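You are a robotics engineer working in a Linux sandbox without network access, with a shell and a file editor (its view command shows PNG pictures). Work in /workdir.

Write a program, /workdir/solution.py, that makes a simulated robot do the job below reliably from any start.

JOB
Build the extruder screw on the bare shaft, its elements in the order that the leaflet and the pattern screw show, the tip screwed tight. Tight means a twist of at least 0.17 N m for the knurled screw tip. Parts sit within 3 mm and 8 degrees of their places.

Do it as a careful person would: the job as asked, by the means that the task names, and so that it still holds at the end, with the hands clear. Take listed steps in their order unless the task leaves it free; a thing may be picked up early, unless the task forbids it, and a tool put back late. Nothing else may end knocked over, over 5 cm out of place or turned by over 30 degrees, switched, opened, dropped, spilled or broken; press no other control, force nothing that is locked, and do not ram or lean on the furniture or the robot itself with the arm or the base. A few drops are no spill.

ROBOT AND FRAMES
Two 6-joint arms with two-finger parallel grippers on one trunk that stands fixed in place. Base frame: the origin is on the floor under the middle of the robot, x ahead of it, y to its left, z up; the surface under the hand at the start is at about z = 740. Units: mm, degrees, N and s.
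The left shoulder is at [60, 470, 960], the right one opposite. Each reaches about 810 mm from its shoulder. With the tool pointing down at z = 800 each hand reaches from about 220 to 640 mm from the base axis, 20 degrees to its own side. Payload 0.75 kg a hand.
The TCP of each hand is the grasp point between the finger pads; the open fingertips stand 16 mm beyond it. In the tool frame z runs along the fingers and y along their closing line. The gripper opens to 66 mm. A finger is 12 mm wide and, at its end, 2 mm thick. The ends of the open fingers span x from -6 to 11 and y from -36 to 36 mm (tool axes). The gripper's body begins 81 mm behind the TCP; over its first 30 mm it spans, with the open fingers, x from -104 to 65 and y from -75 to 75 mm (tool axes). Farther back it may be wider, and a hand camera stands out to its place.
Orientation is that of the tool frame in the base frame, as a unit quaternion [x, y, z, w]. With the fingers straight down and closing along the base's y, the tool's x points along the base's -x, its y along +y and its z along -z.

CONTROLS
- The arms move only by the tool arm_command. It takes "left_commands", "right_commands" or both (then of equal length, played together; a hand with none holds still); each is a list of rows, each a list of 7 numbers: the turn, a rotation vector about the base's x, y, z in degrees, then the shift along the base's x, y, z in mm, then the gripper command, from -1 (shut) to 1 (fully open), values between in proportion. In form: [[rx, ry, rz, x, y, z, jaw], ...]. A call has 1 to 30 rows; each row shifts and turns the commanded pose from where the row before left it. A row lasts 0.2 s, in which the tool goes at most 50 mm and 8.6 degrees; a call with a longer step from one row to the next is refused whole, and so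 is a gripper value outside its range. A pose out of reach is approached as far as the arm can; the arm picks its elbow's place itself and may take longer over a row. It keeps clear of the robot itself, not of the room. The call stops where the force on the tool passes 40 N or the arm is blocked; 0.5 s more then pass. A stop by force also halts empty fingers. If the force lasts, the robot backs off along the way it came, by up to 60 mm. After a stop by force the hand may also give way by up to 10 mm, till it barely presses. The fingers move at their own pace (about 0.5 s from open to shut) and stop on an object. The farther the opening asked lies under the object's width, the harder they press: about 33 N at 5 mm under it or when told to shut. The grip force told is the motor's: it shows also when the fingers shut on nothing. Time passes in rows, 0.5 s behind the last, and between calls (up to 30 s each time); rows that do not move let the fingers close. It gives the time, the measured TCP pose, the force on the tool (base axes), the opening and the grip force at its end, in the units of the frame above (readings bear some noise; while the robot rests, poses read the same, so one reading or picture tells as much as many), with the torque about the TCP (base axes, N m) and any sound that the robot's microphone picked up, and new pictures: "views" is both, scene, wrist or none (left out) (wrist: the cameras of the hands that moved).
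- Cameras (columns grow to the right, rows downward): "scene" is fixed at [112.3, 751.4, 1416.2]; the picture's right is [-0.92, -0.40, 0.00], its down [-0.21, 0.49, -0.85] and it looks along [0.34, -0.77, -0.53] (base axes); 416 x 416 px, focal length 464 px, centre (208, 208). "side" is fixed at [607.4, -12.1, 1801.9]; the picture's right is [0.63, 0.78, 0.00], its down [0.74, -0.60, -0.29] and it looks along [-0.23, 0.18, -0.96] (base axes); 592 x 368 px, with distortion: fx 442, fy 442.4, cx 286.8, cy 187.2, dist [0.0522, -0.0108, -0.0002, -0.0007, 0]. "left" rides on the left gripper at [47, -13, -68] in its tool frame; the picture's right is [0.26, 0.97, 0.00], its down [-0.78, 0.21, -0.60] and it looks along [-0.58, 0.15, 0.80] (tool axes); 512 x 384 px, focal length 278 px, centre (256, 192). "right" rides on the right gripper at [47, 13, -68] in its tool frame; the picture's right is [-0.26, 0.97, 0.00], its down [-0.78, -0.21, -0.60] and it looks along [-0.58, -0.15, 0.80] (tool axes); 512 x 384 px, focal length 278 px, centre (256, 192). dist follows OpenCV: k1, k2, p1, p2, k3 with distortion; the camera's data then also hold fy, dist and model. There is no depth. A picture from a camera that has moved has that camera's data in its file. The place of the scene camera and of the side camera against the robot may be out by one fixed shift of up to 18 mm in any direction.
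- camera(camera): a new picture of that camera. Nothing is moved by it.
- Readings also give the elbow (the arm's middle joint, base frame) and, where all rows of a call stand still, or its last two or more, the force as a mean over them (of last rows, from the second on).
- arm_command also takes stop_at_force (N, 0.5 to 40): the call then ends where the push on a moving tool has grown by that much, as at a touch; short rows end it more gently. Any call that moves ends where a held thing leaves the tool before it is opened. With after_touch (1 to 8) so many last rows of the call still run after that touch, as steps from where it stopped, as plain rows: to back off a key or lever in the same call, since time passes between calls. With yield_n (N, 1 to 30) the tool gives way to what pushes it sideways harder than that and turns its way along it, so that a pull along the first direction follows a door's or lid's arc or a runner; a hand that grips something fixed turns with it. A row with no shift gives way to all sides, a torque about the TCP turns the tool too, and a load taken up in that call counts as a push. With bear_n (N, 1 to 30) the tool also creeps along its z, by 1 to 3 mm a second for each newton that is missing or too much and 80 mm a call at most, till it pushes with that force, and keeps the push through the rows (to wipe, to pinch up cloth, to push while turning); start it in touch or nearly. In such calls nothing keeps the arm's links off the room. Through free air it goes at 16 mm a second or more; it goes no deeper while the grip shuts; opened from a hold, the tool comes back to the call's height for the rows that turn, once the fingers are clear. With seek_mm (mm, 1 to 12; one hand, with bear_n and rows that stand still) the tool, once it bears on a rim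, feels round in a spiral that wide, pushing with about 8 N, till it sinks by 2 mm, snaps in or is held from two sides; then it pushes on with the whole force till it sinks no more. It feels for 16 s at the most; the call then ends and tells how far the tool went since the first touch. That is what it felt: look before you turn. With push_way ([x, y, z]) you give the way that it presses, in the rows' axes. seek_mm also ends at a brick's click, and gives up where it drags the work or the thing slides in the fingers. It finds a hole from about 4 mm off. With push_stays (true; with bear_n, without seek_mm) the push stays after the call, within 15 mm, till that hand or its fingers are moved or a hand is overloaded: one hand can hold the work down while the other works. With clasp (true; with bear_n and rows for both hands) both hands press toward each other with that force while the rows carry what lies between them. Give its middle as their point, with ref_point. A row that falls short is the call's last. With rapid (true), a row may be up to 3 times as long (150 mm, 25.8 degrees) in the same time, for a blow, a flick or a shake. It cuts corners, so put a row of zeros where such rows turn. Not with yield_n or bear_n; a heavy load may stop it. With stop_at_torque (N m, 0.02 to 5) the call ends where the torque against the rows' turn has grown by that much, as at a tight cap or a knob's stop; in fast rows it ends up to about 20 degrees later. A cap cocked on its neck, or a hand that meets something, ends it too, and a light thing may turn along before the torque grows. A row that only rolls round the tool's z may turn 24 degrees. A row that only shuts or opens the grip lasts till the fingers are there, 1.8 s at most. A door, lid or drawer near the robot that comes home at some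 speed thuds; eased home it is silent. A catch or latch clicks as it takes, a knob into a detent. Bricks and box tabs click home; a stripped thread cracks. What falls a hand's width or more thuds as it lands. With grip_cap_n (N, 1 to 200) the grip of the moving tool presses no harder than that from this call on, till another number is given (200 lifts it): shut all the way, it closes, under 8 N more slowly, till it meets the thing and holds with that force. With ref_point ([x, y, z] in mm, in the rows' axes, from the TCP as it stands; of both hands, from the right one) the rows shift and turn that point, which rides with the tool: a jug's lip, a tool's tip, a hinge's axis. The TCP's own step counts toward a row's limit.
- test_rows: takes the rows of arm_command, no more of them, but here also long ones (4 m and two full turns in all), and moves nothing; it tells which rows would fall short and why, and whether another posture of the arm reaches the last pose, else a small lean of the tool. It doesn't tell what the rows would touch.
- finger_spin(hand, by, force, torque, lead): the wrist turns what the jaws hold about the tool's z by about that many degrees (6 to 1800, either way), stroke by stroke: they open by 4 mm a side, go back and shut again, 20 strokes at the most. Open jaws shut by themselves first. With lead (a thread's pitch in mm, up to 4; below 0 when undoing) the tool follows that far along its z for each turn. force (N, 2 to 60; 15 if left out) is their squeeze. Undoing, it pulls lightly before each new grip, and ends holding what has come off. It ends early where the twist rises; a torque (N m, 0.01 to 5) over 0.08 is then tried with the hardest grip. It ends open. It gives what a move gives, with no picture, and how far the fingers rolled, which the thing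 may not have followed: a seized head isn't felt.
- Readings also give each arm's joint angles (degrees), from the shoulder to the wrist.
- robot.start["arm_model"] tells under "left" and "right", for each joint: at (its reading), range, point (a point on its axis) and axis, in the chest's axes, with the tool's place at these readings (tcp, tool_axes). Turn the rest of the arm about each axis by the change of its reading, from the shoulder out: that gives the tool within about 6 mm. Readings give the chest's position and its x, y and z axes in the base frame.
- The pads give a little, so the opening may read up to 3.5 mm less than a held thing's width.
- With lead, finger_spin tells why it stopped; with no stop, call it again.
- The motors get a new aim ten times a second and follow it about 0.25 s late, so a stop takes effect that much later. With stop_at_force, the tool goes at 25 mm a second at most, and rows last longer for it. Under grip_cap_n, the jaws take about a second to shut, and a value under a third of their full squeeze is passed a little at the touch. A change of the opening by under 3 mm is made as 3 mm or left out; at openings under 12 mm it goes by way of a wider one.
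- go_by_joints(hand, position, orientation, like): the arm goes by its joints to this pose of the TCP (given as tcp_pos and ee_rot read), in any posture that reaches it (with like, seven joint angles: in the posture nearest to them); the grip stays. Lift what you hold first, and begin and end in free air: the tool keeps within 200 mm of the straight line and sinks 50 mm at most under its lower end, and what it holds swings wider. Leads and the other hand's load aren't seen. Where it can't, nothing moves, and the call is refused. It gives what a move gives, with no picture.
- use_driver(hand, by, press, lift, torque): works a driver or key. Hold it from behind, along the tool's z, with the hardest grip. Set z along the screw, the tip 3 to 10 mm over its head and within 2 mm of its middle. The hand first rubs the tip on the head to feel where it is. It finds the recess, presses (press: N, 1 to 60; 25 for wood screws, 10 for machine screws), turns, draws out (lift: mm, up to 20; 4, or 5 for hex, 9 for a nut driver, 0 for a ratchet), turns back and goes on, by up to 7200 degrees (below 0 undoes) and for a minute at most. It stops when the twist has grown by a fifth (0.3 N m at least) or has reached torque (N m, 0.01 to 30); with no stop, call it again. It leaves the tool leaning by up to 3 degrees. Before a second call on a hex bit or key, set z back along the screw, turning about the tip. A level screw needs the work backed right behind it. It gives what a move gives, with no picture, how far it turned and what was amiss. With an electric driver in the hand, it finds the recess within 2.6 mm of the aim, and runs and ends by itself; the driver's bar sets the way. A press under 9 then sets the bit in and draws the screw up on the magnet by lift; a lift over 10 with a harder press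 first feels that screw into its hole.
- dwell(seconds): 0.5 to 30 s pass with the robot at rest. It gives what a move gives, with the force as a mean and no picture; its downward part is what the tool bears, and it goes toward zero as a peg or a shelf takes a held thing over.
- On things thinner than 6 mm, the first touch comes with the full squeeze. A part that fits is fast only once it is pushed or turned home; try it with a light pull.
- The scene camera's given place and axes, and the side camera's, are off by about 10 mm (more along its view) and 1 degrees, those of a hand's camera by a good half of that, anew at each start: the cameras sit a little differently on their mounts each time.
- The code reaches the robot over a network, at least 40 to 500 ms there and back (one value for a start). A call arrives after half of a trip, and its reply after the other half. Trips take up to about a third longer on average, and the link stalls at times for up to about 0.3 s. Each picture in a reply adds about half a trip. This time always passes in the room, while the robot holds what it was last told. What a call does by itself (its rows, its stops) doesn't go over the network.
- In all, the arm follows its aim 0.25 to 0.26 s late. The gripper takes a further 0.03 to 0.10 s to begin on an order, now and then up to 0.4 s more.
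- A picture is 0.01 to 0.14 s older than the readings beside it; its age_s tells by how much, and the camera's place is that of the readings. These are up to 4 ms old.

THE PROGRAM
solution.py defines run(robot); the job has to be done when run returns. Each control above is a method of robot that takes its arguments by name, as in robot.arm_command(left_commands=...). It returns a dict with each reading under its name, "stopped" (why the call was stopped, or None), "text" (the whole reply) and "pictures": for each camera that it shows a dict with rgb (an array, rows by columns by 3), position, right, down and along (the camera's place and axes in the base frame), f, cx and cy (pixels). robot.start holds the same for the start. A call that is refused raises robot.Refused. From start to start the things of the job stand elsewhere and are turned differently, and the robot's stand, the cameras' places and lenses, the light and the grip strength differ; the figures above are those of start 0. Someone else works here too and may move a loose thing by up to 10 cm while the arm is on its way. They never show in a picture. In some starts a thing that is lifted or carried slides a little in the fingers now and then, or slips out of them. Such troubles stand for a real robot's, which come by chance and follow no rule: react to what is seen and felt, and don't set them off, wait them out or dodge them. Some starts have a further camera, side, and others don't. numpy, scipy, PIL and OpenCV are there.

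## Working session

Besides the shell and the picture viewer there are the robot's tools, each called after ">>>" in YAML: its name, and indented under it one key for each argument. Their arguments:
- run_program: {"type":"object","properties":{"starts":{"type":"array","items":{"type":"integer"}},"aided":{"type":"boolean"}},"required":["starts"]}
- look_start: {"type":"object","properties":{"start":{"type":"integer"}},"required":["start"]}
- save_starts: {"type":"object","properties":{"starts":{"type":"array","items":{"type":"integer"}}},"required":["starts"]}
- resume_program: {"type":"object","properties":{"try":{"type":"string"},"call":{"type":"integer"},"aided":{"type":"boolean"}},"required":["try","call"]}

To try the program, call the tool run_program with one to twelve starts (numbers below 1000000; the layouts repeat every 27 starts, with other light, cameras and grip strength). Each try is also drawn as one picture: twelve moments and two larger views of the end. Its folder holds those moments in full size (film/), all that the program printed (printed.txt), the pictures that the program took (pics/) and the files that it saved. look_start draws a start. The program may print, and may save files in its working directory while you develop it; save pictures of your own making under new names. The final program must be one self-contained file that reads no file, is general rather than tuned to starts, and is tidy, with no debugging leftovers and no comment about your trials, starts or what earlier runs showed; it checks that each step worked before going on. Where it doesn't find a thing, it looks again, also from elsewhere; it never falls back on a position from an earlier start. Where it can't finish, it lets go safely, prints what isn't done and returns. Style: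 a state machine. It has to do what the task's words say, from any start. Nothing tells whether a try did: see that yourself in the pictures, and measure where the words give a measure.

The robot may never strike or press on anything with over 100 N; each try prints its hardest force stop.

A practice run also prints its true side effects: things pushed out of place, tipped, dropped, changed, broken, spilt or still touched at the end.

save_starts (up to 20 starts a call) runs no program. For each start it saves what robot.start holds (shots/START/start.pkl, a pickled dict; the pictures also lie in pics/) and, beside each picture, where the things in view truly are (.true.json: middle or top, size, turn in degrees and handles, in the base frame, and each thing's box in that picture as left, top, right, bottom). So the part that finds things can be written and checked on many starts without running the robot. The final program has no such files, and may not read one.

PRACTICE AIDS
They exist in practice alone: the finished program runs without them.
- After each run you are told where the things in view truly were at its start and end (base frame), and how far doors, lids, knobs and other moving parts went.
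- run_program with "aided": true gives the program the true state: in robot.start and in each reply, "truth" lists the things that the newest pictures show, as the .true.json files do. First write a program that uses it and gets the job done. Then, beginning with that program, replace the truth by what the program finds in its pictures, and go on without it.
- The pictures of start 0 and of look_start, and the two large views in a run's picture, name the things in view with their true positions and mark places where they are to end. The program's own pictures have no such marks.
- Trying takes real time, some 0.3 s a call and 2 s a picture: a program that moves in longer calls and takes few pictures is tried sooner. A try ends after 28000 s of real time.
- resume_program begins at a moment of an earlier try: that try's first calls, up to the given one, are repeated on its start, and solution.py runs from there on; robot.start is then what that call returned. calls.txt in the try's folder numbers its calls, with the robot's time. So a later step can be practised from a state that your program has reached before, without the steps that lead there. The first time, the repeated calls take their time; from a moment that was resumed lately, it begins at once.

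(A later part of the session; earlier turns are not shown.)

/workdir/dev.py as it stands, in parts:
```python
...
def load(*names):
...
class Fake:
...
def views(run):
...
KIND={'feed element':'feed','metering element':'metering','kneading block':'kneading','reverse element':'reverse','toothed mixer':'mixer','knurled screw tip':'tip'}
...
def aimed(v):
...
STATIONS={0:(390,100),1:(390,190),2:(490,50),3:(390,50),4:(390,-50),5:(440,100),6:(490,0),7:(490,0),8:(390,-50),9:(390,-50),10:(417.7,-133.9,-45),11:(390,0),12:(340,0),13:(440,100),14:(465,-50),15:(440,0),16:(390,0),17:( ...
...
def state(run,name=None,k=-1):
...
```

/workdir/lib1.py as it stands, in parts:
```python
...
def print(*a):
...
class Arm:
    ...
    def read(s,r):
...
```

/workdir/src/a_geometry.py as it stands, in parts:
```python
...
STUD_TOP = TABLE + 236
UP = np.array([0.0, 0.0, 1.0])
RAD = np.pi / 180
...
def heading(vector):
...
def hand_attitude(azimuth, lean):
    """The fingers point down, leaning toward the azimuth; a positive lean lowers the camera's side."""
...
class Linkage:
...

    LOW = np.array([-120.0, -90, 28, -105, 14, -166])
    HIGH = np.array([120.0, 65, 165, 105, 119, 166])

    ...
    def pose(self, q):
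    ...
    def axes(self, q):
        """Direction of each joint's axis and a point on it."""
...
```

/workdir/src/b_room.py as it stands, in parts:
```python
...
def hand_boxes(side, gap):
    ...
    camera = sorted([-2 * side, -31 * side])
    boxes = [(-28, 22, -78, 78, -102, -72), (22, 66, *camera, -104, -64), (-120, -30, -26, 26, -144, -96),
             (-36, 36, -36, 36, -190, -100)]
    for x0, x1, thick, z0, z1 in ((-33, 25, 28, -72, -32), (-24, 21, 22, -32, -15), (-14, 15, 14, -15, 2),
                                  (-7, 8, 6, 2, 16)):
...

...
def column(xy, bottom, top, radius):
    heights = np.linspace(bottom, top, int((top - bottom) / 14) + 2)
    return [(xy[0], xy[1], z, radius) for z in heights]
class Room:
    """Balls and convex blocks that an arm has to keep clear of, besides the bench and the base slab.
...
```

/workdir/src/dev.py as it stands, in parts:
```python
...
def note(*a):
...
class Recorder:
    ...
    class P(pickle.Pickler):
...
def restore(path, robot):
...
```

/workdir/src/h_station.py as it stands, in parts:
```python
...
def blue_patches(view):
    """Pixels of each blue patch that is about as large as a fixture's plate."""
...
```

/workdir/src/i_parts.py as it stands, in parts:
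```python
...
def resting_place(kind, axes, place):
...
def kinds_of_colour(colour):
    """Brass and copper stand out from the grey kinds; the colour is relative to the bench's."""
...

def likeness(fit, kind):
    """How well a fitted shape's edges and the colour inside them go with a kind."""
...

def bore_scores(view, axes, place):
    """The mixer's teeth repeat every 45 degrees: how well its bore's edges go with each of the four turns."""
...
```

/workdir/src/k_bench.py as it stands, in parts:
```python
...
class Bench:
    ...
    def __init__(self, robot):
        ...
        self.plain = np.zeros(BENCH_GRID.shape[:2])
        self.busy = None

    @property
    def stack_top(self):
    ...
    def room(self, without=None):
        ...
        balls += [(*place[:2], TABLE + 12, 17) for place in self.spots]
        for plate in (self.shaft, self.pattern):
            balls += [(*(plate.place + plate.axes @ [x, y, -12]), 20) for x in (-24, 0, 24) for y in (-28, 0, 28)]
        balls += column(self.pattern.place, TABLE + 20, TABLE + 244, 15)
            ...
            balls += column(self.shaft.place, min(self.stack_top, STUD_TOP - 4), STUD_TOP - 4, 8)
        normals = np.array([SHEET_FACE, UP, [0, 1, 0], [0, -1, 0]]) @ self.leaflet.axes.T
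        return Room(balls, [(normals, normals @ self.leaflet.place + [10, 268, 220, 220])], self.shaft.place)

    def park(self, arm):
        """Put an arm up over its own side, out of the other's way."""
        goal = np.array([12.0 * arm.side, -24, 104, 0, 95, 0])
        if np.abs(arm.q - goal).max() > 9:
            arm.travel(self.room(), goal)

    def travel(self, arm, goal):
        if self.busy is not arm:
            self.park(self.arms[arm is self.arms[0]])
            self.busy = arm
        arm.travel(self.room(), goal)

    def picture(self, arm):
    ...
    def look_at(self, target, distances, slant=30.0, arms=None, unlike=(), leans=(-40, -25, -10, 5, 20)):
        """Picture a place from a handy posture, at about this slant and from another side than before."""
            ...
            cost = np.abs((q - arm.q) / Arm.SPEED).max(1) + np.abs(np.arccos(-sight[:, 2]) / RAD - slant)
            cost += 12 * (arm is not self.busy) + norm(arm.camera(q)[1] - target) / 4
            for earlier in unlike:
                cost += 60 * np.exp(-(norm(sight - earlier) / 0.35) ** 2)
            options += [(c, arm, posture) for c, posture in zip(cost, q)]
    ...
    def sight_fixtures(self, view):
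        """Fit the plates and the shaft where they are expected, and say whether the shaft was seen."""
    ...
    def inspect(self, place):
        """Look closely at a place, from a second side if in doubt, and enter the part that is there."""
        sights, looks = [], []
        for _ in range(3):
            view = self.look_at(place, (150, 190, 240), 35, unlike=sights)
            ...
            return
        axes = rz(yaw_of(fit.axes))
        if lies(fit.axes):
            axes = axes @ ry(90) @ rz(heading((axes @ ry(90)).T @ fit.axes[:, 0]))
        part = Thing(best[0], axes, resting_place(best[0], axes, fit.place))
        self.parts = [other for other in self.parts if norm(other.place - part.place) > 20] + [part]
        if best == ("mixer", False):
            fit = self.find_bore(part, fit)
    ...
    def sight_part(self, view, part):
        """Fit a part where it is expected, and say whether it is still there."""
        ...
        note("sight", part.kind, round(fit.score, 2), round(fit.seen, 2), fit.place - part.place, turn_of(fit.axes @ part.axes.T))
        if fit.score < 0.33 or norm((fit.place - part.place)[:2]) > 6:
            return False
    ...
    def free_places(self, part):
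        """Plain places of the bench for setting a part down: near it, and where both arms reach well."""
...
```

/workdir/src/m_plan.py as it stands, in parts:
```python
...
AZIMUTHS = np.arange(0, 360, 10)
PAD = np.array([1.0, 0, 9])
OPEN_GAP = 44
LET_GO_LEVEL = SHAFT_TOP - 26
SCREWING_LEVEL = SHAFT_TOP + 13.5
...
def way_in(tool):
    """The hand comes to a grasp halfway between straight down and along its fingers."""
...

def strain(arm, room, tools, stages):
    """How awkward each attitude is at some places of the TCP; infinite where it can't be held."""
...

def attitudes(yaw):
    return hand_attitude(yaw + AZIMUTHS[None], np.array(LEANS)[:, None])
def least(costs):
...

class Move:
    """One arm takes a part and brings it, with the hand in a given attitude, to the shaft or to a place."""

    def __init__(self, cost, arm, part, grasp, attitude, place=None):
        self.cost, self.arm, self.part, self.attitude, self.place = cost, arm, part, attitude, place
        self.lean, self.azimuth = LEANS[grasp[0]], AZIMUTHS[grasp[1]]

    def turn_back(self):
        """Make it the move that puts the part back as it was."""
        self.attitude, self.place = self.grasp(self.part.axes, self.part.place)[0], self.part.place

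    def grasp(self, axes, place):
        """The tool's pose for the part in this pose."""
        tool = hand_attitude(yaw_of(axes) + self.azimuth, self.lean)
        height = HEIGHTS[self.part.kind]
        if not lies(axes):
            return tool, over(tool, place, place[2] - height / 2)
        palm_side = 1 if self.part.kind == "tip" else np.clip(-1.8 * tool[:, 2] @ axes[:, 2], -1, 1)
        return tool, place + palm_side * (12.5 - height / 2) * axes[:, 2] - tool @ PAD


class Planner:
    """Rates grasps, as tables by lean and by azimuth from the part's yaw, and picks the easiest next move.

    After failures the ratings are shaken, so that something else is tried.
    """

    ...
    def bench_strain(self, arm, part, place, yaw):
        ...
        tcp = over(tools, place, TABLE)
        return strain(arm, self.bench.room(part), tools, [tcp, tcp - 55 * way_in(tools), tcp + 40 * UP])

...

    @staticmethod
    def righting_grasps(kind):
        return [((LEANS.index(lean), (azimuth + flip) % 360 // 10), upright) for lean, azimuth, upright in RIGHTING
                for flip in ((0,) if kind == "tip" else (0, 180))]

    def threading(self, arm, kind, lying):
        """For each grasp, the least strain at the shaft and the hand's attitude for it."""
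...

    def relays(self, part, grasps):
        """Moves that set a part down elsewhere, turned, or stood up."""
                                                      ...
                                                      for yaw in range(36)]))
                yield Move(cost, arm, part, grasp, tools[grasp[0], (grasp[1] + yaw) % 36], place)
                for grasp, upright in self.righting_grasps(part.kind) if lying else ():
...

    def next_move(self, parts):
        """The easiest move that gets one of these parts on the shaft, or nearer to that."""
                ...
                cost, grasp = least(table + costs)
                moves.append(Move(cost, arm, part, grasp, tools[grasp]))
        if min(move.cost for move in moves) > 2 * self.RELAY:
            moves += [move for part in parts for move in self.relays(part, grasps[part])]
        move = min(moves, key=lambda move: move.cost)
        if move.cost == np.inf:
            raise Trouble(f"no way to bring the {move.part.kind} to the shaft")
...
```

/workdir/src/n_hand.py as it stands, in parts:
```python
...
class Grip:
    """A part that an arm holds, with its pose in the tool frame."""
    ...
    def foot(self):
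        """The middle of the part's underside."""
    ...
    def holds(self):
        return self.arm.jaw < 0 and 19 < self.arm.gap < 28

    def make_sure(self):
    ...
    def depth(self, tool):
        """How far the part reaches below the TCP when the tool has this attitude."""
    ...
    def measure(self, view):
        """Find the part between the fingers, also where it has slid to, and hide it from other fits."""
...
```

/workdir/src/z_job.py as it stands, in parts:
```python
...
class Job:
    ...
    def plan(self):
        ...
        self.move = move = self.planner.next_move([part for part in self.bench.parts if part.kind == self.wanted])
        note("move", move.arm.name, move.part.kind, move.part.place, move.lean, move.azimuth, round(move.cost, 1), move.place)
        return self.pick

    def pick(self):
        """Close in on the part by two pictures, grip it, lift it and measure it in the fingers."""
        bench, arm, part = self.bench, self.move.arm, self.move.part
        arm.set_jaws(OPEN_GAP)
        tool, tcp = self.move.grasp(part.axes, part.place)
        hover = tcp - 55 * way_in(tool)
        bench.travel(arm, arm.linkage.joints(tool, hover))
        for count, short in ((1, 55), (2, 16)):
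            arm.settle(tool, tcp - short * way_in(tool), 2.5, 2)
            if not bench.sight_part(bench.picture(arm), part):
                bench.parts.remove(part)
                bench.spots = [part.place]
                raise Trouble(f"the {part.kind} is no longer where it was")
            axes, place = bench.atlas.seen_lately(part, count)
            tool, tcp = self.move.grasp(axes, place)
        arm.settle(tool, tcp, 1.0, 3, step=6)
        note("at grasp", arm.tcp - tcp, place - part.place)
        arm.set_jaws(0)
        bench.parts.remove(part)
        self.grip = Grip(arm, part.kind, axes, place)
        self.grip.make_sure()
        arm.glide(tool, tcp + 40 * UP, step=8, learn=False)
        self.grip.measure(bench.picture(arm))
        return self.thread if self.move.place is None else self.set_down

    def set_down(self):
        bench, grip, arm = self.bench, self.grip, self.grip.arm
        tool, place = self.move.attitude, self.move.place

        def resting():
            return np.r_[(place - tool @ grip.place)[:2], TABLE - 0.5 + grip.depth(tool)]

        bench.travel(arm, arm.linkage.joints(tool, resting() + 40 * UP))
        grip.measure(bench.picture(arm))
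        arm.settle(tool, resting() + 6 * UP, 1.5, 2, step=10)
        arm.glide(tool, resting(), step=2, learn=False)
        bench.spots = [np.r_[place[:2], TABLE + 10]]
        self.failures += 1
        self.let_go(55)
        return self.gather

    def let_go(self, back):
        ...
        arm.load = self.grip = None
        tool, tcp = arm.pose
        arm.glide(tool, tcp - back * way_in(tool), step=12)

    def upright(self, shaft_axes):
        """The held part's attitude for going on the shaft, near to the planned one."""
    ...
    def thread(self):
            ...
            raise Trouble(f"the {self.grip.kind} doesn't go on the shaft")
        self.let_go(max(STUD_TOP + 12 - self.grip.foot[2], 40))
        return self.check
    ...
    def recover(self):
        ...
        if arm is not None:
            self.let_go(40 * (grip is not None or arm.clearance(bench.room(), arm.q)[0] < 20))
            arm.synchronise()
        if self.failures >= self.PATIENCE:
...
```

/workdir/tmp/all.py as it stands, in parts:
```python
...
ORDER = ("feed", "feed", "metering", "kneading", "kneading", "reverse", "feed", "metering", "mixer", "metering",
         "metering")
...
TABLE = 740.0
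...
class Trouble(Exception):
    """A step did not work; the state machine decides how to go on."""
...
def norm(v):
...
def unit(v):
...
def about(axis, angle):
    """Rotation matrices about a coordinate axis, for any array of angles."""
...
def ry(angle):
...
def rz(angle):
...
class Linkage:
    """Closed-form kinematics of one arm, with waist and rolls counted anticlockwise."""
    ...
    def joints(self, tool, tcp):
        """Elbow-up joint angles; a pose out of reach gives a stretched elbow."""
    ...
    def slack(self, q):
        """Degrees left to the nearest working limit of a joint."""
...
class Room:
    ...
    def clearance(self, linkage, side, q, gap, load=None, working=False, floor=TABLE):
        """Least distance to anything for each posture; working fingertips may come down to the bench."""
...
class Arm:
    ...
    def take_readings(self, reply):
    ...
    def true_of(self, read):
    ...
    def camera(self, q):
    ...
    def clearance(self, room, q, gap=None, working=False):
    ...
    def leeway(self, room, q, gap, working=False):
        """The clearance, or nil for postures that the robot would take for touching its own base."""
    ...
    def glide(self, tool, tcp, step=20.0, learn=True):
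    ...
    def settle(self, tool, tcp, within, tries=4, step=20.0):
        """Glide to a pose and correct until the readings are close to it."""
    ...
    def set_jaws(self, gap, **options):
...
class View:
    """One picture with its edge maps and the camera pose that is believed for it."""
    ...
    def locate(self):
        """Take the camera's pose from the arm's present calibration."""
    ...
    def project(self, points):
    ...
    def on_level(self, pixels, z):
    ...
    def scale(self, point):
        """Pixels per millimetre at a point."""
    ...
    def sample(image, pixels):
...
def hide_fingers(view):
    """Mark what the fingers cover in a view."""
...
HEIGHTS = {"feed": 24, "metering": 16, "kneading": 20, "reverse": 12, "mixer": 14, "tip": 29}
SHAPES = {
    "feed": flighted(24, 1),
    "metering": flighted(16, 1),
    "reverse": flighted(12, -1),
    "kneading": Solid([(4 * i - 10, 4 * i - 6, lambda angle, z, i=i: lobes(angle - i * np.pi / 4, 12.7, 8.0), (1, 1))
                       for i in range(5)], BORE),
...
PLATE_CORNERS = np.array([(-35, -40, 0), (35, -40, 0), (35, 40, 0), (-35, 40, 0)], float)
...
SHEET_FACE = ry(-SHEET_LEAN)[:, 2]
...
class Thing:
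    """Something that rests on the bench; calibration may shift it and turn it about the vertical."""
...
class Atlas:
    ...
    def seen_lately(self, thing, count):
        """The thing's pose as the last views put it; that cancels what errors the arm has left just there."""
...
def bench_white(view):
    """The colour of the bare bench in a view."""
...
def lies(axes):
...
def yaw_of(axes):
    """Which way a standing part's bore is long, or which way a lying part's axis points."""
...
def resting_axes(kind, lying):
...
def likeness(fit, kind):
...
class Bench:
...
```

```bash
cd /workdir && cat > tmp/k.py <<'EOF'
from dev import *
job=state('036_start2','plan',0); B=job.bench; part=min(B.parts,key=lambda p:norm(p.place[:2]-(567,26))); a=B.arms[0]
az,le,ro=(a.ravel() for a in np.meshgrid(np.arange(0,360,5),np.arange(-55,56,5),np.arange(-40,41,10)))
tools=rz(az)@about(0,ro)@ry(180-le); tcp=over(tools,part.place,TABLE)
def ev(t):
    for arm in B.arms:
        q=arm.linkage.joints(tools,tcp); ok=arm.linkage.slack(q)>0
        c=np.full(len(q),-99.); c[ok]=arm.leeway(B.room(part),q[ok],36,True); out=[]
        for m in (0,10,20,30,40):
            cc=np.where(abs(ro)<=m,c,-99); i=cc.argmax(); out.append(f'{cc[i]:.0f}({az[i]},{le[i]},{ro[i]})')
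        print(t,arm.name,*out,q[i])
for h in (66.5,68,69):
    Linkage.HIGH[1]=h; B.stack=[]; ev(h); B.stack=list(ORDER[:6]); ev('stack')
EOF
./py tmp/k.py
```

```text
66.5 left 0(280,50,0) 3(270,45,10) 6(75,-30,-20) 6(75,-30,-20) 6(75,-30,-20) [-34.6   65.92  45.26 -31.88  44.72 -86.01]
66.5 right -1(55,45,0) 4(45,45,10) 4(45,45,10) 4(45,45,10) 4(45,45,10) [ 41.81  65.88  49.91  26.64  21.18 -20.23]
stack left -4(280,55,0) 0(270,50,10) 6(75,-30,-20) 6(75,-30,-20) 6(75,-30,-20) [-34.6   65.92  45.26 -31.88  44.72 -86.01]
stack right -4(55,45,0) -1(70,50,-10) 1(40,45,20) 1(40,45,20) 1(40,45,20) [ 40.57  66.    51.15  41.28  20.84 -24.53]
68 left 0(280,50,0) 5(320,25,-10) 8(70,-25,-20) 8(70,-25,-20) 8(70,-25,-20) [-35.43  67.89  39.63 -25.27  49.57 -88.31]
68 right -0(60,45,0) 6(50,45,10) 6(50,45,10) 6(50,45,10) 6(50,45,10) [ 40.55  66.89  47.78  34.12  25.02 -31.25]
stack left -4(280,55,0) 0(270,50,10) 6(70,-25,-20) 6(70,-25,-20) 6(70,-25,-20) [-35.43  67.89  39.63 -25.27  49.57 -88.31]
stack right -0(60,45,0) 2(75,50,-10) 2(75,50,-10) 2(75,50,-10) 2(75,50,-10) [ 38.41  67.68  48.91  54.59  26.76 -83.25]
69 left 3(275,50,0) 5(265,40,10) 8(70,-25,-20) 8(70,-25,-20) 8(70,-25,-20) [-35.43  67.89  39.63 -25.27  49.57 -88.31]
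69 right 2(65,45,0) 6(50,45,10) 6(50,45,10) 6(50,45,10) 6(50,45,10) [ 40.55  66.89  47.78  34.12  25.02 -31.25]
stack left 1(275,55,0) 5(265,45,10) 6(70,-25,-20) 6(70,-25,-20) 6(70,-25,-20) [-35.43  67.89  39.63 -25.27  49.57 -88.31]
stack right 2(65,45,0) 6(55,45,10) 6(55,45,10) 6(55,45,10) 6(55,45,10) [ 39.35  68.37  44.67  38.58  29.7  -39.09]
```

```bash
cd /workdir && cat src/h_station.py; cat > tmp/k.py <<'EOF'
from dev import *
for L in range(27):
    st=pickle.load(open(f'/workdir/shots/{L}/start.pkl','rb')); out=[]
    for cam in ('scene','side'):
        if cam not in st['pictures']: continue
        p=st['pictures'][cam]; v=View(p); v.axes=np.array([p['right'],p['down'],p['along']]).T; v.eye=np.array(p['position'],float)
        try: out.append([tuple(np.round(c[:2]).astype(int).tolist()) for c in blue_patches(v) if 250<c[0]<760 and abs(c[1])<450])
        except Exception as e: out.append(str(e))
    print(L,STATIONS[L],*out)
EOF
./py tmp/k.py
```

```text
# ---------------------------------------------------------------- finding the fixtures and the leaflet

def bench_white(view):
    """The colour of the bare bench in a view."""
    pixels = view.rgb[view.open > 0][::7].astype(float)
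    grey = pixels.mean(1)
    return np.median(pixels[(grey >= np.percentile(grey, 60)) & (grey <= np.percentile(grey, 90))], axis=0) + 1


def blue_patches(view):
    """Pixels of each blue patch that is about as large as a fixture's plate."""
    colour = cv2.GaussianBlur(view.rgb.astype(np.float32), (0, 0), 1.0) / bench_white(view)
    red, blue = colour[..., 0], colour[..., 2]
    mask = ((blue - red) > 0.2 * blue + 0.045) & (view.open > 0)
    count, regions = cv2.connectedComponents(cv2.dilate(mask.astype(np.uint8), np.ones((5, 5), np.uint8)))
    patches = []
    for region in range(1, count):
        pixels = np.argwhere((regions == region) & mask)[:, ::-1]
        if len(pixels) > 120:
            flat = view.on_level(pixels, TABLE + 8)[:, :2].astype(np.float32)
            centre, sides, _ = cv2.minAreaRect(flat)
            if 45 < min(sides) and 65 < max(sides) < 170 and norm(centre - view.eye[:2]) < 800:
                patches.append(np.r_[centre, TABLE + 10])
    return patches


def fit_plate(view, centre):
    fits = sorted((Fit(view, PLATE, rz(yaw), centre).search(18) for yaw in range(-180, 180, 6)), key=lambda f: -f.score)
    return max((fit.refine([2.5, 2.5, 5, 8, 8, 10]) for fit in fits[:6]), key=lambda f: f.score)


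def fit_leaflet(view, centre, yaw):
    """Take a blue patch for the leaflet's view from above, and fit the sheet round it."""
    panel = SHEET_PANEL.mean(0)
    middle = view.on_level(view.project(centre), TABLE + panel[2])
    fits = sorted((Fit(view, SHEET, rz(yaw + more), middle - rz(yaw + more) @ panel).search(25)
                   for more in np.arange(-21, 21.1, 1.5)), key=lambda f: -f.score)
    return max((fit.refine([0.7, 0.7, 3, 8, 8, 3]) for fit in fits[:3]), key=lambda f: f.score)


def hide_hull(image, view, points):
    """Clear what a convex body covers in a view."""
    ahead = (points - view.eye) @ view.axes[:, 2] > 15
    if ahead.sum() > 2:
        pixels = np.clip(view.project(points[ahead]), -4000, 4000).astype(np.int32)
        cv2.fillConvexPoly(image, cv2.convexHull(pixels), 0)


def post_points(xy, bottom, top, radius):
    rim = apply(rz(np.arange(0, 360, 30)), [radius, 0, 0])
    return np.concatenate([rim + [xy[0], xy[1], z] for z in np.linspace(bottom, top, 8)])
0 (390, 100) [(414, 85)] [(391, 79), (575, -59)]
1 (390, 200) [(386, 184), (564, 32)] []
2 (490, 50) [(482, 38), (659, -111)] []
3 (390, 50) [] [(571, -93), (391, 48)]
4 (390, -50) [] []
5 (440, 100) [] [(449, 91), (627, -35)]
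6 (490, 0) [(467, 9), (644, -127)] [(500, -12)]
7 (490, 0) [(486, -4)] [(501, -4)]
8 (390, -100) [(366, -92)] []
9 (390, -50) [] [(405, -50)]
10 (417.7, -133.9, -45) [(430, -118)] [(613, -293), (439, -349)]
11 (390, 0) [(376, 21), (555, -135)] [(381, -12), (557, -143)]
12 (340, 0) [(665, 4), (343, -17), (520, -155)] [(539, -150)]
13 (440, 100) [(616, -49)] []
14 (440, -50) [(473, -53)] [(459, -53)]
15 (440, 0) [(447, 11), (632, -132)] [(711, 96), (643, -154)]
16 (390, 0) [] [(398, 24)]
17 (390, -50) [(366, -43), (547, -189)] [(602, 8), (386, -52)]
18 (490, 50) [] [(659, -108)]
19 (490, 0) [] []
20 (390, 100) [(393, 101)] [(674, 140), (376, 99), (554, -42)]
21 (390, 50) [] [(388, 28), (567, -115)]
22 (390, -200) [] [(377, -207)]
23 (440, 150) [(449, 131)] []
24 (440, 0) [(444, -15), (619, -166)] []
25 (490, 0) [(467, -23), (653, -168)] [(493, -34)]
26 (390, -100) [(720, -197), (403, -115), (580, -258)] [(587, -233)]
```

```bash
cd /workdir && cp -r src src_036 && python - <<'EOF'
def sub(f,a,b):
    s=open(f).read(); assert s.count(a)==1,(f,a,s.count(a)); open(f,'w').write(s.replace(a,b))
def between(f,a,b,new):
    s=open(f).read(); i=s.index(a); j=s.index(b,i) if b else len(s); open(f,'w').write(s[:i]+new+s[j:])
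sub('src/a_geometry.py','[120.0, 65, 165,','[120.0, 68, 165,')
sub('src/b_room.py','(-28, 22, -78, 78, -102, -72)','(-28, 22, -76, 76, -104, -77)')
sub('src/b_room.py','(-33, 25, 28, -72, -32)','(-33, 25, 28, -77, -32)')
between('src/k_bench.py','''        for plate in (self.shaft, self.pattern):
            balls +=''','''    def park(''','''        normals = np.array([SHEET_FACE, UP, [0, 1, 0], [0, -1, 0]]) @ self.leaflet.axes.T
        blocks = [(normals, normals @ self.leaflet.place + [10, 268, 220, 220])]
        for plate in self.plates:
            normals = np.vstack([plate.axes.T, -plate.axes.T[:2]])
            blocks.append((normals, normals @ plate.place + [35, 40, 0, 35, 40]))
            balls += [(*(plate.place + plate.axes @ corner), 9) for corner in PLATE_CORNERS * 0.81 - 2 * UP]
            balls.append((*plate.place, 20))
        balls += column(self.pattern.place, TABLE + 20, TABLE + 244, 14.5)
        if without is not self.shaft:
            balls += column(self.shaft.place, TABLE + 20, self.stack_top - 6, 14.5)
            balls += column(self.shaft.place, min(self.stack_top, STUD_TOP - 4), STUD_TOP - 4, 7.5)
        return Room(balls, blocks, self.shaft.place)

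''')
sub('src/b_room.py','int((top - bottom) / 14) + 2','int((top - bottom) / 10) + 2')
between('src/m_plan.py','def strain(','def attitudes(','''def holding(part, tools):
    """The TCP for gripping a part across its axis; a lying one is held by the end away from the palm."""
    height, axis = HEIGHTS[part.kind], part.axes[:, 2]
    if not lies(part.axes):
        return over(tools, part.place, TABLE)
    palm_side = 1 if part.kind == "tip" else np.clip(-1.8 * tools[..., 2] @ axis, -1, 1)[..., None]
    return part.place + palm_side * (12.5 - height / 2) * axis - tools @ PAD


def strain(arm, room, tools, stages, gap=OPEN_GAP):
    """How awkward each attitude is at some places of the TCP; infinite where it can't be held."""
    q = np.array([arm.linkage.joints(tools, tcp) for tcp in stages])
    slack = arm.linkage.slack(q).min(0)
    good = slack > 1
    leeway = np.min([arm.leeway(room, stage[good], gap, working=True) for stage in q], axis=0)
    cost = np.full(slack.shape, np.inf)
    cost[good] = np.where(leeway > 2, 8 / slack[good] + 12 / np.maximum(leeway, 2), np.inf)
    return cost + 3 * (1 + tools[..., 2, 2])


''')
between('src/m_plan.py','class Move:','class Planner:','''class Move:
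    """One arm takes a part and brings it, with the hand in a given attitude, to the shaft or to a place.

    A rough move, which gets a part out of a tight corner, has its own way in, given in the tool frame.
    """

    def __init__(self, cost, arm, part, grasp, attitude, place=None, slant=None):
        self.cost, self.arm, self.part, self.attitude, self.place = cost, arm, part, attitude, place
        self.slant, self.rough = slant, slant is not None
        self.gap = TIGHT_GAP if self.rough else OPEN_GAP
        back = rz(-yaw_of(part.axes))
        self.tool, self.offset = back @ grasp[0], back @ (grasp[1] - part.place)

    def grasp(self, axes, place):
        """The tool's pose for the part in this pose."""
        return rz(yaw_of(axes)) @ self.tool, place + rz(yaw_of(axes)) @ self.offset

    def way(self, tool):
        return tool @ self.slant if self.rough else way_in(tool)

    def turn_back(self):
        """Make it the move that puts the part back as it was."""
        self.attitude, self.place = self.grasp(self.part.axes, self.part.place)[0], self.part.place


''')
sub('src/m_plan.py','OPEN_GAP = 44\n','OPEN_GAP, TIGHT_GAP = 44, 38\nHOVER = 55\n')
sub('src/m_plan.py','[tcp, tcp - 55 * way_in(tools), tcp + 40 * UP]','[tcp, tcp - HOVER * way_in(tools)]')
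sub('src/m_plan.py','''    def relays(self, part, grasps):''','''    @staticmethod
    def move(cost, arm, part, grasp, attitude, place=None):
        tool = attitudes(yaw_of(part.axes))[tuple(grasp)]
        return Move(cost, arm, part, (tool, holding(part, tool)), attitude, place)

    def relays(self, part, grasps):''')
s=open('src/m_plan.py').read().replace('yield Move(cost, arm, part, grasp,','yield self.move(cost, arm, part, grasp,').replace('moves.append(Move(cost,','moves.append(self.move(cost,'); open('src/m_plan.py','w').write(s)
sub('src/m_plan.py','''    def next_move(self, parts):''','''    def rough_grasp(self, arm, part):
        """Cost, pose and way in of the grasp with most room, be it askew, high up or at a lying part's ends."""
        grid = np.meshgrid(np.arange(0, 360, 5), np.arange(-55, 61, 5), np.arange(-24, 25, 8), np.arange(0, 17, 4))
        azimuth, lean, roll, rise = (values.ravel() for values in grid)
        tools = rz(yaw_of(part.axes) + azimuth) @ about(0, roll) @ ry(180 - lean)
        tilt, lying = np.abs(tools[:, 2, 1]), lies(part.axes)
        rise = rise + (TIGHT_GAP / 2 + 1) * tilt
        spare = 7 - rise if lying else HEIGHTS[part.kind] - 7.5 - 12.5 * tilt - rise
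        doubt = 4 / (1 + np.abs(spare)) + lying * 6 * np.sin(2 * azimuth * RAD) ** 2
        doubt += self.whim * self.chance.random(len(doubt))
        tools, doubt, rise = tools[spare > 0], doubt[spare > 0], rise[spare > 0]
        tcps = over(tools, part.place, TABLE) + rise[:, None] * UP
        room = self.bench.room(part)
        best = np.argsort(strain(arm, room, tools, [tcps], TIGHT_GAP) + doubt)[:30]
        fan = np.vstack([-UP] + [hand_attitude(np.arange(0, 360, 45), slope)[..., 2] for slope in (20, 40)])
        best, ways = np.repeat(best, len(fan)), np.tile(fan, (len(best), 1))
        room.balls = np.vstack([room.balls, [*part.place, 12.5]])
        stages = [tcps[best] - share * HOVER * ways for share in (0, 0.15, 0.3, 0.6, 1)]
        costs = strain(arm, room, tools[best], stages, TIGHT_GAP) + doubt[best]
        costs += strain(arm, room, tools[best], stages[-1:]) / 2 + 2 * norm(ways - way_in(tools[best]))
        cost, (index,) = least(costs)
        return cost, tools[best[index]], tcps[best[index]], ways[index]

    def rough_moves(self, part):
        """Moves that take a part out of a tight corner and set it down in the open, however it comes to rest."""
        grasps = {arm: self.rough_grasp(arm, part) for arm in self.bench.arms}
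        spins, room = rz(AZIMUTHS), self.bench.room(part)
        for place in self.bench.free_places(part)[1:]:
            tables = {arm: self.bench_strain(arm, part, place, 0) for arm in self.bench.arms}
            onward = self.onward(tables, part.kind, lies(part.axes)).clip(0, 4 * self.RELAY).mean() + self.RELAY
            for arm, (cost, tool, tcp, way) in grasps.items():
                tcps = place * [1, 1, 0] + spins @ (tcp - part.place * [1, 1, 0])
                more, yaw = least(strain(arm, room, spins @ tool, [tcps, tcps - HOVER * spins @ way]))
                yield Move(cost + more + onward, arm, part, (tool, tcp), spins[yaw] @ tool, place, way @ tool)

    def next_move(self, parts):''')
sub('src/m_plan.py','''        move = min(moves, key=lambda move: move.cost)
''','''        if min(move.cost for move in moves) > 4 * self.RELAY:
            moves += [move for part in parts for move in self.rough_moves(part)]
        move = min(moves, key=lambda move: move.cost)
''')
EOF
cat > tmp/k.py <<'EOF'
from dev import *
for run,kind in (('036_start2','feed'),('036_start4','tip'),('036_start15','tip')):
    job=state(run,'plan',-1); B=job.bench; t=time.time(); P=Planner(B,0)
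    parts=[p for p in B.parts if p.kind==kind]
    for arm in B.arms:
        c,tool,tcp,way=P.rough_grasp(arm,parts[0]); q=arm.linkage.joints(tool,tcp)
        print('  ',arm.name,round(c,1),'az',round(heading(tool[:,1])-90-yaw_of(parts[0].axes)),'z',tool[:,2],'roll',round(np.arcsin(tool[2,1])/RAD),'tcp',tcp-parts[0].place,way,q,[round(arm.leeway(B.room(parts[0]),arm.linkage.joints(tool,tcp-s*way)[None],38,True)[0],1) for s in (0,20,55)])
    try: m=P.next_move(parts); print(run,m.arm.name,round(m.cost,1),m.rough,m.place,time.time()-t)
    except Trouble as e: print(e)
EOF
./py tmp/k.py
```

```text
   left 8.3 az -80 z [ 0.21 -0.63 -0.75] roll -24 tcp [-1.54  6.41 13.99] [-0.   -0.64 -0.77] [-34.    61.58  55.43 -43.18  35.8  -75.38] [np.float64(4.7), np.float64(8.9), np.float64(20.9)]
   right 8.0 az -105 z [ 0.38  0.67 -0.64] roll 8 tcp [-2.96 -5.58 17.66] [ 0.    0.34 -0.94] [ 39.94  64.25  53.64  50.2   20.54 -51.3 ] [np.float64(5.9), np.float64(17.3), np.float64(36.0)]
036_start2 right 17.3 True [340. -40. 750.] 3.534919023513794
   left inf az 0 z [-0.66  0.51 -0.55] roll -16 tcp [ 6.18 -5.14  9.37] [-0. -0. -1.] [-52.44  83.97  11.24 -19.15 138.8   -3.76] [np.float64(-20.1), np.float64(-21.0), np.float64(-21.7)]
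   right 5.5 az -180 z [ 0.37 -0.02 -0.93] roll -16 tcp [-3.93  0.92 12.44] [ 0.34  0.   -0.94] [ 36.07  40.97  90.6  -24.77  33.58 -74.49] [np.float64(5.0), np.float64(13.3), np.float64(24.0)]
036_start4 right 22.2 True [320.  70. 750.] 5.288803339004517
   left inf az 0 z [ 0.2   0.81 -0.55] roll -16 tcp [-2.24 -7.72  9.37] [-0. -0. -1.] [-58.56  84.64  11.24  44.25 121.84  75.6 ] [np.float64(-19.8), np.float64(-17.7), np.float64(-20.4)]
   right 4.7 az -85 z [ 0.37  0.01 -0.93] roll -8 tcp [-4.16  0.3  10.24] [ 0.34  0.   -0.94] [  41.95   58.15   55.64  -17.92   51.03 -107.4 ] [np.float64(18.3), np.float64(23.2), np.float64(33.4)]
036_start15 right 7.8 False None 1.0115985870361328
```

```bash
cd /workdir && cat > tmp/ed.py <<'EOF'
def sub(f,a,b):
    f='/workdir/src/'+f; s=open(f).read(); assert s.count(a)==1,(f,a,s.count(a)); open(f,'w').write(s.replace(a,b))
def between(f,a,b,new):
    f='/workdir/src/'+f; s=open(f).read(); i=s.index(a); j=s.index(b,i) if b else len(s); open(f,'w').write(s[:i]+new+s[j:])
EOF
cd tmp && python - <<'EOF'
from ed import *
between('z_job.py','    def pick(self):','    def upright(','''    def pick(self):
        """Close in on the part by two pictures, grip it and lift it."""
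        bench, move, arm, part = self.bench, self.move, self.move.arm, self.move.part
        arm.set_jaws(OPEN_GAP)
        tool, tcp = move.grasp(part.axes, part.place)
        bench.travel(arm, arm.linkage.joints(tool, tcp - HOVER * move.way(tool)))
        for count, short in ((1, HOVER), (2, 16)):
            arm.settle(tool, tcp - short * move.way(tool), 2.5, 2)
            if not bench.sight_part(bench.picture(arm), part):
                bench.parts.remove(part)
                bench.spots = [part.place]
                raise Trouble(f"the {part.kind} is no longer where it was")
            axes, place = bench.atlas.seen_lately(part, count)
            tool, tcp = move.grasp(axes, place)
            arm.set_jaws(move.gap)
        arm.settle(tool, tcp, 1.0, 3, step=6)
        note("at grasp", arm.tcp - tcp, place - part.place, arm.reply[arm.name + "_wrist_force"])
        arm.set_jaws(0)
        bench.parts.remove(part)
        self.grip = Grip(arm, part.kind, axes, place)
        self.grip.make_sure()
        arm.glide(tool, tcp - HOVER * move.way(tool), step=8, learn=False)
        self.grip.make_sure()
        note("lifted", arm.gap)
        return self.thread if move.place is None else self.set_down

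    def set_down(self):
        bench, move, grip, arm, tool = self.bench, self.move, self.grip, self.grip.arm, self.move.attitude

        def resting():
            return np.r_[(move.place - tool @ grip.place)[:2], TABLE - 0.5 + grip.depth(tool)]

        bench.travel(arm, arm.linkage.joints(tool, resting() - HOVER * move.way(tool)))
        if not move.rough:
            grip.measure(bench.picture(arm))
        arm.settle(tool, resting() - 7 * move.way(tool), 1.5, 2, step=10)
        arm.glide(tool, resting(), step=2, learn=False)
        bench.spots = [np.r_[move.place[:2], TABLE + 10]]
        self.failures += 1
        self.let_go(HOVER * move.way(tool))
        return self.gather

    def let_go(self, back):
        arm = self.bench.busy
        arm.set_jaws(OPEN_GAP)
        arm.load = self.grip = None
        arm.glide(arm.pose[0], arm.tcp - back, step=12)

''')
sub('z_job.py','self.let_go(max(STUD_TOP + 12 - self.grip.foot[2], 40))','self.let_go(max(STUD_TOP + 12 - self.grip.foot[2], 40) * way_in(self.grip.arm.pose[0]))')
sub('z_job.py','''            self.let_go(40 * (grip is not None or arm.clearance(bench.room(), arm.q)[0] < 20))
''','''            self.let_go(arm.way_out(bench.room()))
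''')
sub('z_job.py','note("move", move.arm.name, move.part.kind, move.part.place, move.lean, move.azimuth, round(move.cost, 1), move.place)','note("move", move.arm.name, move.part.kind, move.part.place, move.tool[:, 2], move.rough, round(move.cost, 1), move.place)')
sub('n_hand.py','19 < self.arm.gap < 28','9 < self.arm.gap < 34')
sub('k_bench.py','fit.score < 0.33 or','fit.score < 0.25 or')
EOF
grep -n "let_go\|way_out" ../src/*.py
```

```text
../src/z_job.py:116:        self.let_go(HOVER * move.way(tool))
../src/z_job.py:119:    def let_go(self, back):
../src/z_job.py:191:        self.let_go(max(STUD_TOP + 12 - self.grip.foot[2], 40) * way_in(self.grip.arm.pose[0]))
../src/z_job.py:248:            self.let_go(arm.way_out(bench.room()))
```

```bash
cd /workdir/tmp && python - <<'EOF'
from ed import *
sub('z_job.py','self.let_go(max(STUD_TOP + 12 - self.grip.foot[2], 40) * way_in(self.grip.arm.pose[0]))','self.let_go(max(STUD_TOP + 12 - self.grip.foot[2], 40))')
sub('z_job.py','''            self.let_go(arm.way_out(bench.room()))
''','''            self.let_go(40 * (grip is not None or arm.clearance(bench.room(), arm.q)[0] < 20))
''')
sub('z_job.py','self.let_go(HOVER * move.way(tool))','self.let_go(HOVER)')
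sub('z_job.py','''        arm.glide(arm.pose[0], arm.tcp - back, step=12)
''','''        tool, tcp = arm.pose
        arm.glide(tool, tcp - back * (self.move.way(tool) if self.move else way_in(tool)), step=12)
''')
EOF
cd /workdir; cat > tmp/mk.py <<'EOF'
# test set of close views with truth
from dev import *
import os
S=[]
for run in ['034_start1','034_start7','034_start10']+[f'036_start{s}' for s in (2,4,8,14,15,23)]:
    lines=[l.split() for l in open(f'/workdir/runs/{run}/out.txt') if l.startswith('STATE')]
    spans=[(int(a[2])+1,int(b[2])) for a,b in zip(lines,lines[1:]) if a[1]=='gather' and int(b[2])>int(a[2])]
    st,log=pickle.load(open(f'/workdir/runs/{run}/log.pkl','rb'))
    for a,b in spans:
        job,s=restore(f'/workdir/runs/{run}/states/{b}.z',Fake(st)); arms={x.name:x for x in job.bench.arms}; B=job.bench
        true_shaft=np.array(STATIONS[int(run.split('start')[1])%27][:2]); shift=np.r_[B.shaft.place[:2]-true_shaft,0]
        for i in range(a-1,b):
            nm,k,r=log[i]
            if 'left_tcp_pos' in r:
                for x in arms.values(): x.take_readings(r)
            if nm=='camera':
                v=View(r['pictures'][k['camera']],arms[k['camera']]).locate(); hide_fingers(v); v.truth=[t for t in r.get('truth') or [] if t['name'] in KIND and t['centre'][2]<760]
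                if not v.truth: continue
                t=aimed(v); p=np.array(t['centre'])+shift
                tool=v.arm.linkage.pose(v.arm.true_of(v.read))[0]; sg=tool@unit(np.array([-0.28,0.1*v.arm.side,0.96])); aim=v.eye+sg*(750-v.eye[2])/sg[2]
                S.append(dict(run=run,n=i+1,pic={k:x for k,x in v.picture.items()},open=v.open>0,axes=v.axes,eye=v.eye,kind=KIND[t['name']],lying=t['tilt']>45,p=p,aim=aim))
    del log
pickle.dump(S,open('/workdir/tmp/closeset.pkl','wb')); print(len(S))
d=np.array([norm((s['p']-s['aim'])[:2]) for s in S]); print(np.sort(d).round())
EOF
./py tmp/mk.py
```

```text
171
[  0.   0.   1.   1.   1.   1.   1.   1.   1.   1.   1.   1.   1.   1.   1.   1.   1.   1.   1.   1.   1.   2.   2.   2.   2.   2.   2.   2.   2.   2.   2.   2.   2.   2.   2.   2.   2.   2.   2.
   2.   2.   2.   2.   3.   3.   3.   3.   3.   3.   3.   3.   3.   3.   3.   3.   3.   3.   3.   3.   3.   3.   3.   3.   3.   3.   3.   3.   3.   3.   4.   4.   4.   4.   4.   4.   4.   4.   4.
   4.   4.   4.   4.   4.   4.   4.   4.   4.   4.   4.   4.   4.   4.   4.   4.   4.   5.   5.   5.   5.   5.   5.   5.   5.   5.   5.   6.   6.   6.   6.   6.   6.   6.   7.   7.   7.   7.   7.
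   7.   7.   8.   8.   8.   8.   8.   8.   9.   9.   9.   9.   9.  10.  10.  10.  10.  11.  11.  11.  11.  12.  12.  12.  12.  13.  13.  13.  14.  14.  15.  16.  18.  18.  18.  20.  20.  24.  29.
  34.  56.  65.  68.  82.  88.  94. 125. 132. 139. 141. 209. 210. 213. 342.]
```

```bash
cd /workdir && cat > tmp/k.py <<'EOF'
from dev import *
S=[s for s in pickle.load(open('tmp/closeset.pkl','rb')) if norm((s['p']-s['aim'])[:2])<30]
def mk(s):
    v=View(s['pic']); v.axes,v.eye,v.open=s['axes'],s['eye'],s['open'].astype(np.float32); return v
def centre(view,place):
    power=(view.slope_x**2+view.slope_y**2).mean(-1)
    busy=power/(power+0.03**2)*(power>0.012**2)*view.open
    pixels=np.argwhere(busy>0)[:,::-1]; weights=busy[busy>0]
    for radius in (30,24,20,20):
        near=norm(pixels-view.project(place))<radius*view.scale(place)
        if near.any(): place=view.on_level(np.average(pixels[near],0,weights[near]),place[2])
    return place
rng=np.random.default_rng(0); E=[]
for s in S:
    v=mk(s); a=rng.uniform(0,360); p0=np.r_[s['p'][:2],750]+rz(a)[:,0]*20
    c=centre(v,p0); E.append(norm((c-s['p'])[:2]))
print(np.sort(E).round())
print([(S[i]['run'],S[i]['n'],S[i]['kind']) for i in np.argsort(E)[-6:]])
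EOF
./py tmp/k.py
```

```text
[ 0.  0.  1.  1.  1.  1.  1.  1.  1.  1.  1.  1.  1.  2.  2.  2.  2.  2.  2.  2.  2.  2.  2.  2.  2.  2.  2.  2.  2.  3.  3.  3.  3.  3.  3.  3.  3.  3.  3.  3.  3.  3.  3.  3.  3.  3.  3.  3.  4.
  4.  4.  4.  4.  4.  4.  4.  4.  4.  4.  4.  4.  4.  4.  4.  4.  5.  5.  5.  5.  5.  5.  5.  5.  5.  5.  5.  5.  5.  5.  5.  5.  5.  5.  5.  5.  5.  5.  5.  5.  5.  5.  6.  6.  6.  6.  6.  6.  6.
  6.  6.  6.  6.  6.  6.  6.  6.  6.  6.  6.  6.  6.  7.  7.  7.  7.  7.  7.  7.  7.  7.  7.  7.  7.  7.  7.  7.  7.  7.  7.  7.  7.  7.  7.  8.  8.  8.  8.  8.  8.  8.  8.  8.  9.  9.  9.  9.  9.
  9.  9.  9.  9.  9.  9. 18. 20. 31.]
[('036_start2', 82, 'tip'), ('036_start4', 93, 'reverse'), ('036_start15', 71, 'metering'), ('036_start4', 115, 'tip'), ('036_start23', 85, 'metering'), ('036_start23', 115, 'feed')]
```

```bash
cd /workdir && cat > tmp/k.py <<'EOF'
from dev import *
S=[s for s in pickle.load(open('tmp/closeset.pkl','rb')) if norm((s['p']-s['aim'])[:2])<30]
S=[s for i,s in enumerate(S) if s['lying'] or i%3==0]
def mk(s):
    v=View(s['pic']); v.axes,v.eye,v.open=s['axes'],s['eye'],s['open'].astype(np.float32); return v
def ident(view, place, reach, stop=0.55):
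    found = {}
    for cases in ([(kind, False) for kind in SHAPES] + [("tip", True)], [(kind, True) for kind in sorted(set(ORDER))]):
        for kind, lying in cases:
            fit = fit_part(view, kind, resting_axes(kind, lying), place, reach)
            found[kind, lying] = likeness(fit, kind), fit
        if max(value for value, _ in found.values()) > stop: break
    return found
def two(view,place):
    f=ident(view,place,24,0); b=sorted(f.values(),key=lambda x:-x[0])[:3]
    return ident(view,np.median([x[1].place for x in b],0),12)
rng=np.random.default_rng(0); mode=sys.argv[1]; R=[]; t=time.time()
for s in S:
    v=mk(s); a=rng.uniform(0,360); p0=np.r_[s['p'][:2],750]+rz(a)[:,0]*20
    f=two(v,p0) if mode=='two' else ident(v,p0,22)
    c=(s['kind'],s['lying']); good=f[c][0] if c in f else -1; oc=max((k for k in f if k!=c),key=lambda k:f[k][0]); R.append((good,f[oc][0]))
    if good-f[oc][0]<0.07: print(mode,s['run'],s['n'],c,round(good,2),oc,round(f[oc][0],2))
R=np.array(R); print(mode,len(R),np.percentile(R[:,0],[0,5,10,25,50]),np.percentile(R[:,0]-R[:,1],[0,5,10,25,50]),(time.time()-t)/len(R))
EOF
(./py tmp/k.py one > tmp/o1.txt & ./py tmp/k.py two > tmp/o2.txt; wait); cat py; tail -n 32 tmp/o1.txt; cat tmp/o2.txt
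```

```text
#!/bin/bash
cd /workdir; rm -f tmp/m.png; OMP_NUM_THREADS=1 OPENBLAS_NUM_THREADS=1 PYTHONPATH=/workdir:$PYTHONPATH python "$@"
one 034_start1 91 ('kneading', False) 0.18 ('feed', True) 0.21
one 034_start1 103 ('tip', True) 0.22 ('tip', False) 0.26
one 034_start1 109 ('feed', False) 0.27 ('tip', True) 0.26
one 034_start7 82 ('feed', False) 0.25 ('metering', True) 0.31
one 034_start7 91 ('tip', True) 0.32 ('metering', False) 0.34
one 034_start7 100 ('metering', False) 0.42 ('metering', True) 0.39
one 034_start10 78 ('mixer', False) 0.37 ('metering', True) 0.34
one 034_start10 104 ('tip', True) 0.41 ('feed', True) 0.39
one 034_start10 107 ('tip', True) 0.25 ('feed', True) 0.22
one 034_start10 116 ('kneading', False) 0.27 ('feed', False) 0.27
one 036_start2 73 ('tip', True) 0.2 ('feed', True) 0.18
one 036_start2 79 ('tip', True) 0.27 ('metering', True) 0.33
one 036_start2 91 ('mixer', False) 0.19 ('feed', True) 0.25
one 036_start2 592 ('tip', True) 0.21 ('metering', False) 0.3
one 036_start4 78 ('kneading', False) 0.27 ('metering', True) 0.29
one 036_start4 97 ('mixer', False) 0.34 ('metering', True) 0.41
one 036_start8 70 ('tip', True) 0.19 ('metering', True) 0.4
one 036_start8 73 ('kneading', False) 0.33 ('metering', False) 0.42
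one 036_start8 369 ('tip', True) 0.35 ('feed', True) 0.35
one 036_start8 372 ('feed', True) 0.23 ('metering', False) 0.22
one 036_start8 378 ('feed', True) 0.15 ('tip', False) 0.18
one 036_start8 384 ('feed', True) 0.14 ('feed', False) 0.17
one 036_start8 390 ('feed', True) 0.2 ('tip', False) 0.25
one 036_start14 588 ('tip', True) 0.35 ('metering', True) 0.35
one 036_start23 66 ('feed', False) 0.16 ('metering', False) 0.51
one 036_start23 69 ('tip', True) 0.39 ('tip', False) 0.34
one 72 [0.14 0.19 0.2  0.32 0.42] [-0.35 -0.08 -0.06  0.    0.14] 1.269493192434311
two 034_start7 91 ('tip', True) 0.33 ('metering', False) 0.62
two 034_start10 78 ('mixer', False) 0.36 ('metering', True) 0.35
two 034_start10 87 ('reverse', False) 0.16 ('metering', False) 0.25
two 034_start10 104 ('tip', True) 0.44 ('feed', True) 0.39
two 036_start2 79 ('tip', True) 0.42 ('feed', True) 0.37
two 036_start2 595 ('tip', True) 0.42 ('metering', True) 0.41
two 036_start4 97 ('mixer', False) 0.34 ('metering', True) 0.42
two 036_start4 115 ('tip', True) 0.38 ('feed', True) 0.41
two 036_start4 119 ('tip', True) 0.25 ('feed', True) 0.27
two 036_start8 378 ('feed', True) 0.27 ('metering', True) 0.34
two 036_start8 384 ('feed', True) 0.25 ('tip', False) 0.29
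two 036_start14 126 ('feed', False) 0.37 ('metering', True) 0.33
two 72 [0.16 0.3  0.37 0.43 0.53] [-0.3  -0.05  0.01  0.11  0.18] 1.544264339738422
```

```bash
cd /workdir/tmp && python - <<'EOF'
from ed import *
between('i_parts.py','def likeness(','def bore_scores(','''def likeness(kind, fit):
    """How well a fitted shape's edges and the colour inside them go with a kind; elements seldom lie."""
    view = fit.view
    inside = np.vstack([skin.reshape(-1, 3) for skin, _ in fit.shape.skins])[::7] * 0.7 @ fit.axes.T + fit.place
    colour = np.median(view.sample(view.rgb, view.project(inside)), axis=0) / bench_white(view)
    seldom = kind != "tip" and lies(fit.axes)
    return fit.score * (fit.seen > 0.6) - 0.15 * (kind not in kinds_of_colour(colour)) - 0.06 * seldom


def guesses(view, place):
    """The best fit near a place for each kind, standing and lying; a first round finds the part's middle."""
    for reach in (24, 12):
        found = [(kind, fit_part(view, kind, resting_axes(kind, lying), place, reach))
                 for kind in SHAPES for lying in (False, True) if not lying or kind == "tip" or reach == 12]
        found.sort(key=lambda guess: -likeness(*guess))
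        place = np.median([fit.place for _, fit in found[:3]], axis=0)
    return found


def judge(found, views):
    """The guess that goes best with all views, its likeness, and its lead over other kinds and postures."""
    rated = [(np.mean([likeness(kind, fit if view is fit.view else fit_part(view, kind, [fit.axes], fit.place, 5))
                       for view in views]), kind, fit) for kind, fit in found]
    value, kind, fit = max(rated, key=lambda guess: guess[0])
    rivals = [rival for rival, name, other in rated if (name, lies(other.axes)) != (kind, lies(fit.axes))]
    return kind, fit, value, value - max(rivals)


''')
between('k_bench.py','''        sights, looks = [], []
''','''        axes = rz(yaw_of(fit.axes))''','''        views, found = [], []
        for count in range(1, 5):
            views.append(self.look_at(place, (150, 190, 240), 35, unlike=[unit(place - view.eye) for view in views]))
            self.sight_fixtures(views[-1])
            found += guesses(views[-1], place)[:6]
            kind, fit, value, lead = judge(found, views)
            note("inspect", place, kind, lies(fit.axes), round(value, 2), round(lead, 2), fit.place)
            if value < min(0.12 + 0.06 * count, 0.28):
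                return
            if value > 0.46 - 0.04 * count and lead > 0.13 - 0.03 * count:
                break
            place = fit.place
        else:
            return
''')
sub('k_bench.py','part = Thing(best[0], axes, resting_place(best[0], axes, fit.place))','part = Thing(kind, axes, resting_place(kind, axes, fit.place))')
sub('k_bench.py','if best == ("mixer", False):','if kind == "mixer" and not lies(axes):')
sub('k_bench.py','''            cost += 12 * (arm is not self.busy) + norm(arm.camera(q)[1] - target) / 4
''','''            cost += 12 * (arm is not self.busy) + norm(arm.camera(q)[1] - target) / 4
            cost += self.whim * self.chance.random(len(q))
''')
sub('k_bench.py','''        self.busy = None
''','''        self.busy = None
        self.whim, self.chance = 0, np.random.default_rng(0)
''')
EOF
grep -n "whim\|searches" ../src/*.py; sed -n '/def inspect/,/def find_bore/p' ../src/k_bench.py
```

```text
../src/k_bench.py:17:        self.whim, self.chance = 0, np.random.default_rng(0)
../src/k_bench.py:86:            cost += self.whim * self.chance.random(len(q))
../src/m_plan.py:101:        self.whim, self.chance = max(failures - 1, 0), np.random.default_rng(failures)
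../src/m_plan.py:119:        return costs + 0.5 * (arm is not self.bench.busy) + self.whim * self.chance.random(costs.shape)
../src/m_plan.py:183:        doubt += self.whim * self.chance.random(len(doubt))
../src/z_job.py:15:        self.searches = self.failures = 0
../src/z_job.py:62:        self.searches += 1
../src/z_job.py:63:        if self.searches > 4:
../src/z_job.py:207:                self.searches = self.failures = 0
    def inspect(self, place):
        """Look closely at a place, from a second side if in doubt, and enter the part that is there."""
        views, found = [], []
        for count in range(1, 5):
            views.append(self.look_at(place, (150, 190, 240), 35, unlike=[unit(place - view.eye) for view in views]))
            self.sight_fixtures(views[-1])
            found += guesses(views[-1], place)[:6]
            kind, fit, value, lead = judge(found, views)
            note("inspect", place, kind, lies(fit.axes), round(value, 2), round(lead, 2), fit.place)
            if value < min(0.12 + 0.06 * count, 0.28):
                return
            if value > 0.46 - 0.04 * count and lead > 0.13 - 0.03 * count:
                break
            place = fit.place
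        else:
            return
        axes = rz(yaw_of(fit.axes))
        if lies(fit.axes):
            axes = axes @ ry(90) @ rz(heading((axes @ ry(90)).T @ fit.axes[:, 0]))
        part = Thing(kind, axes, resting_place(kind, axes, fit.place))
        self.parts = [other for other in self.parts if norm(other.place - part.place) > 20] + [part]
        if kind == "mixer" and not lies(axes):
            fit = self.find_bore(part, fit)
        self.atlas.add(fit.view, part, fit)
        self.atlas.solve(1)

    def find_bore(self, mixer, fit):
```

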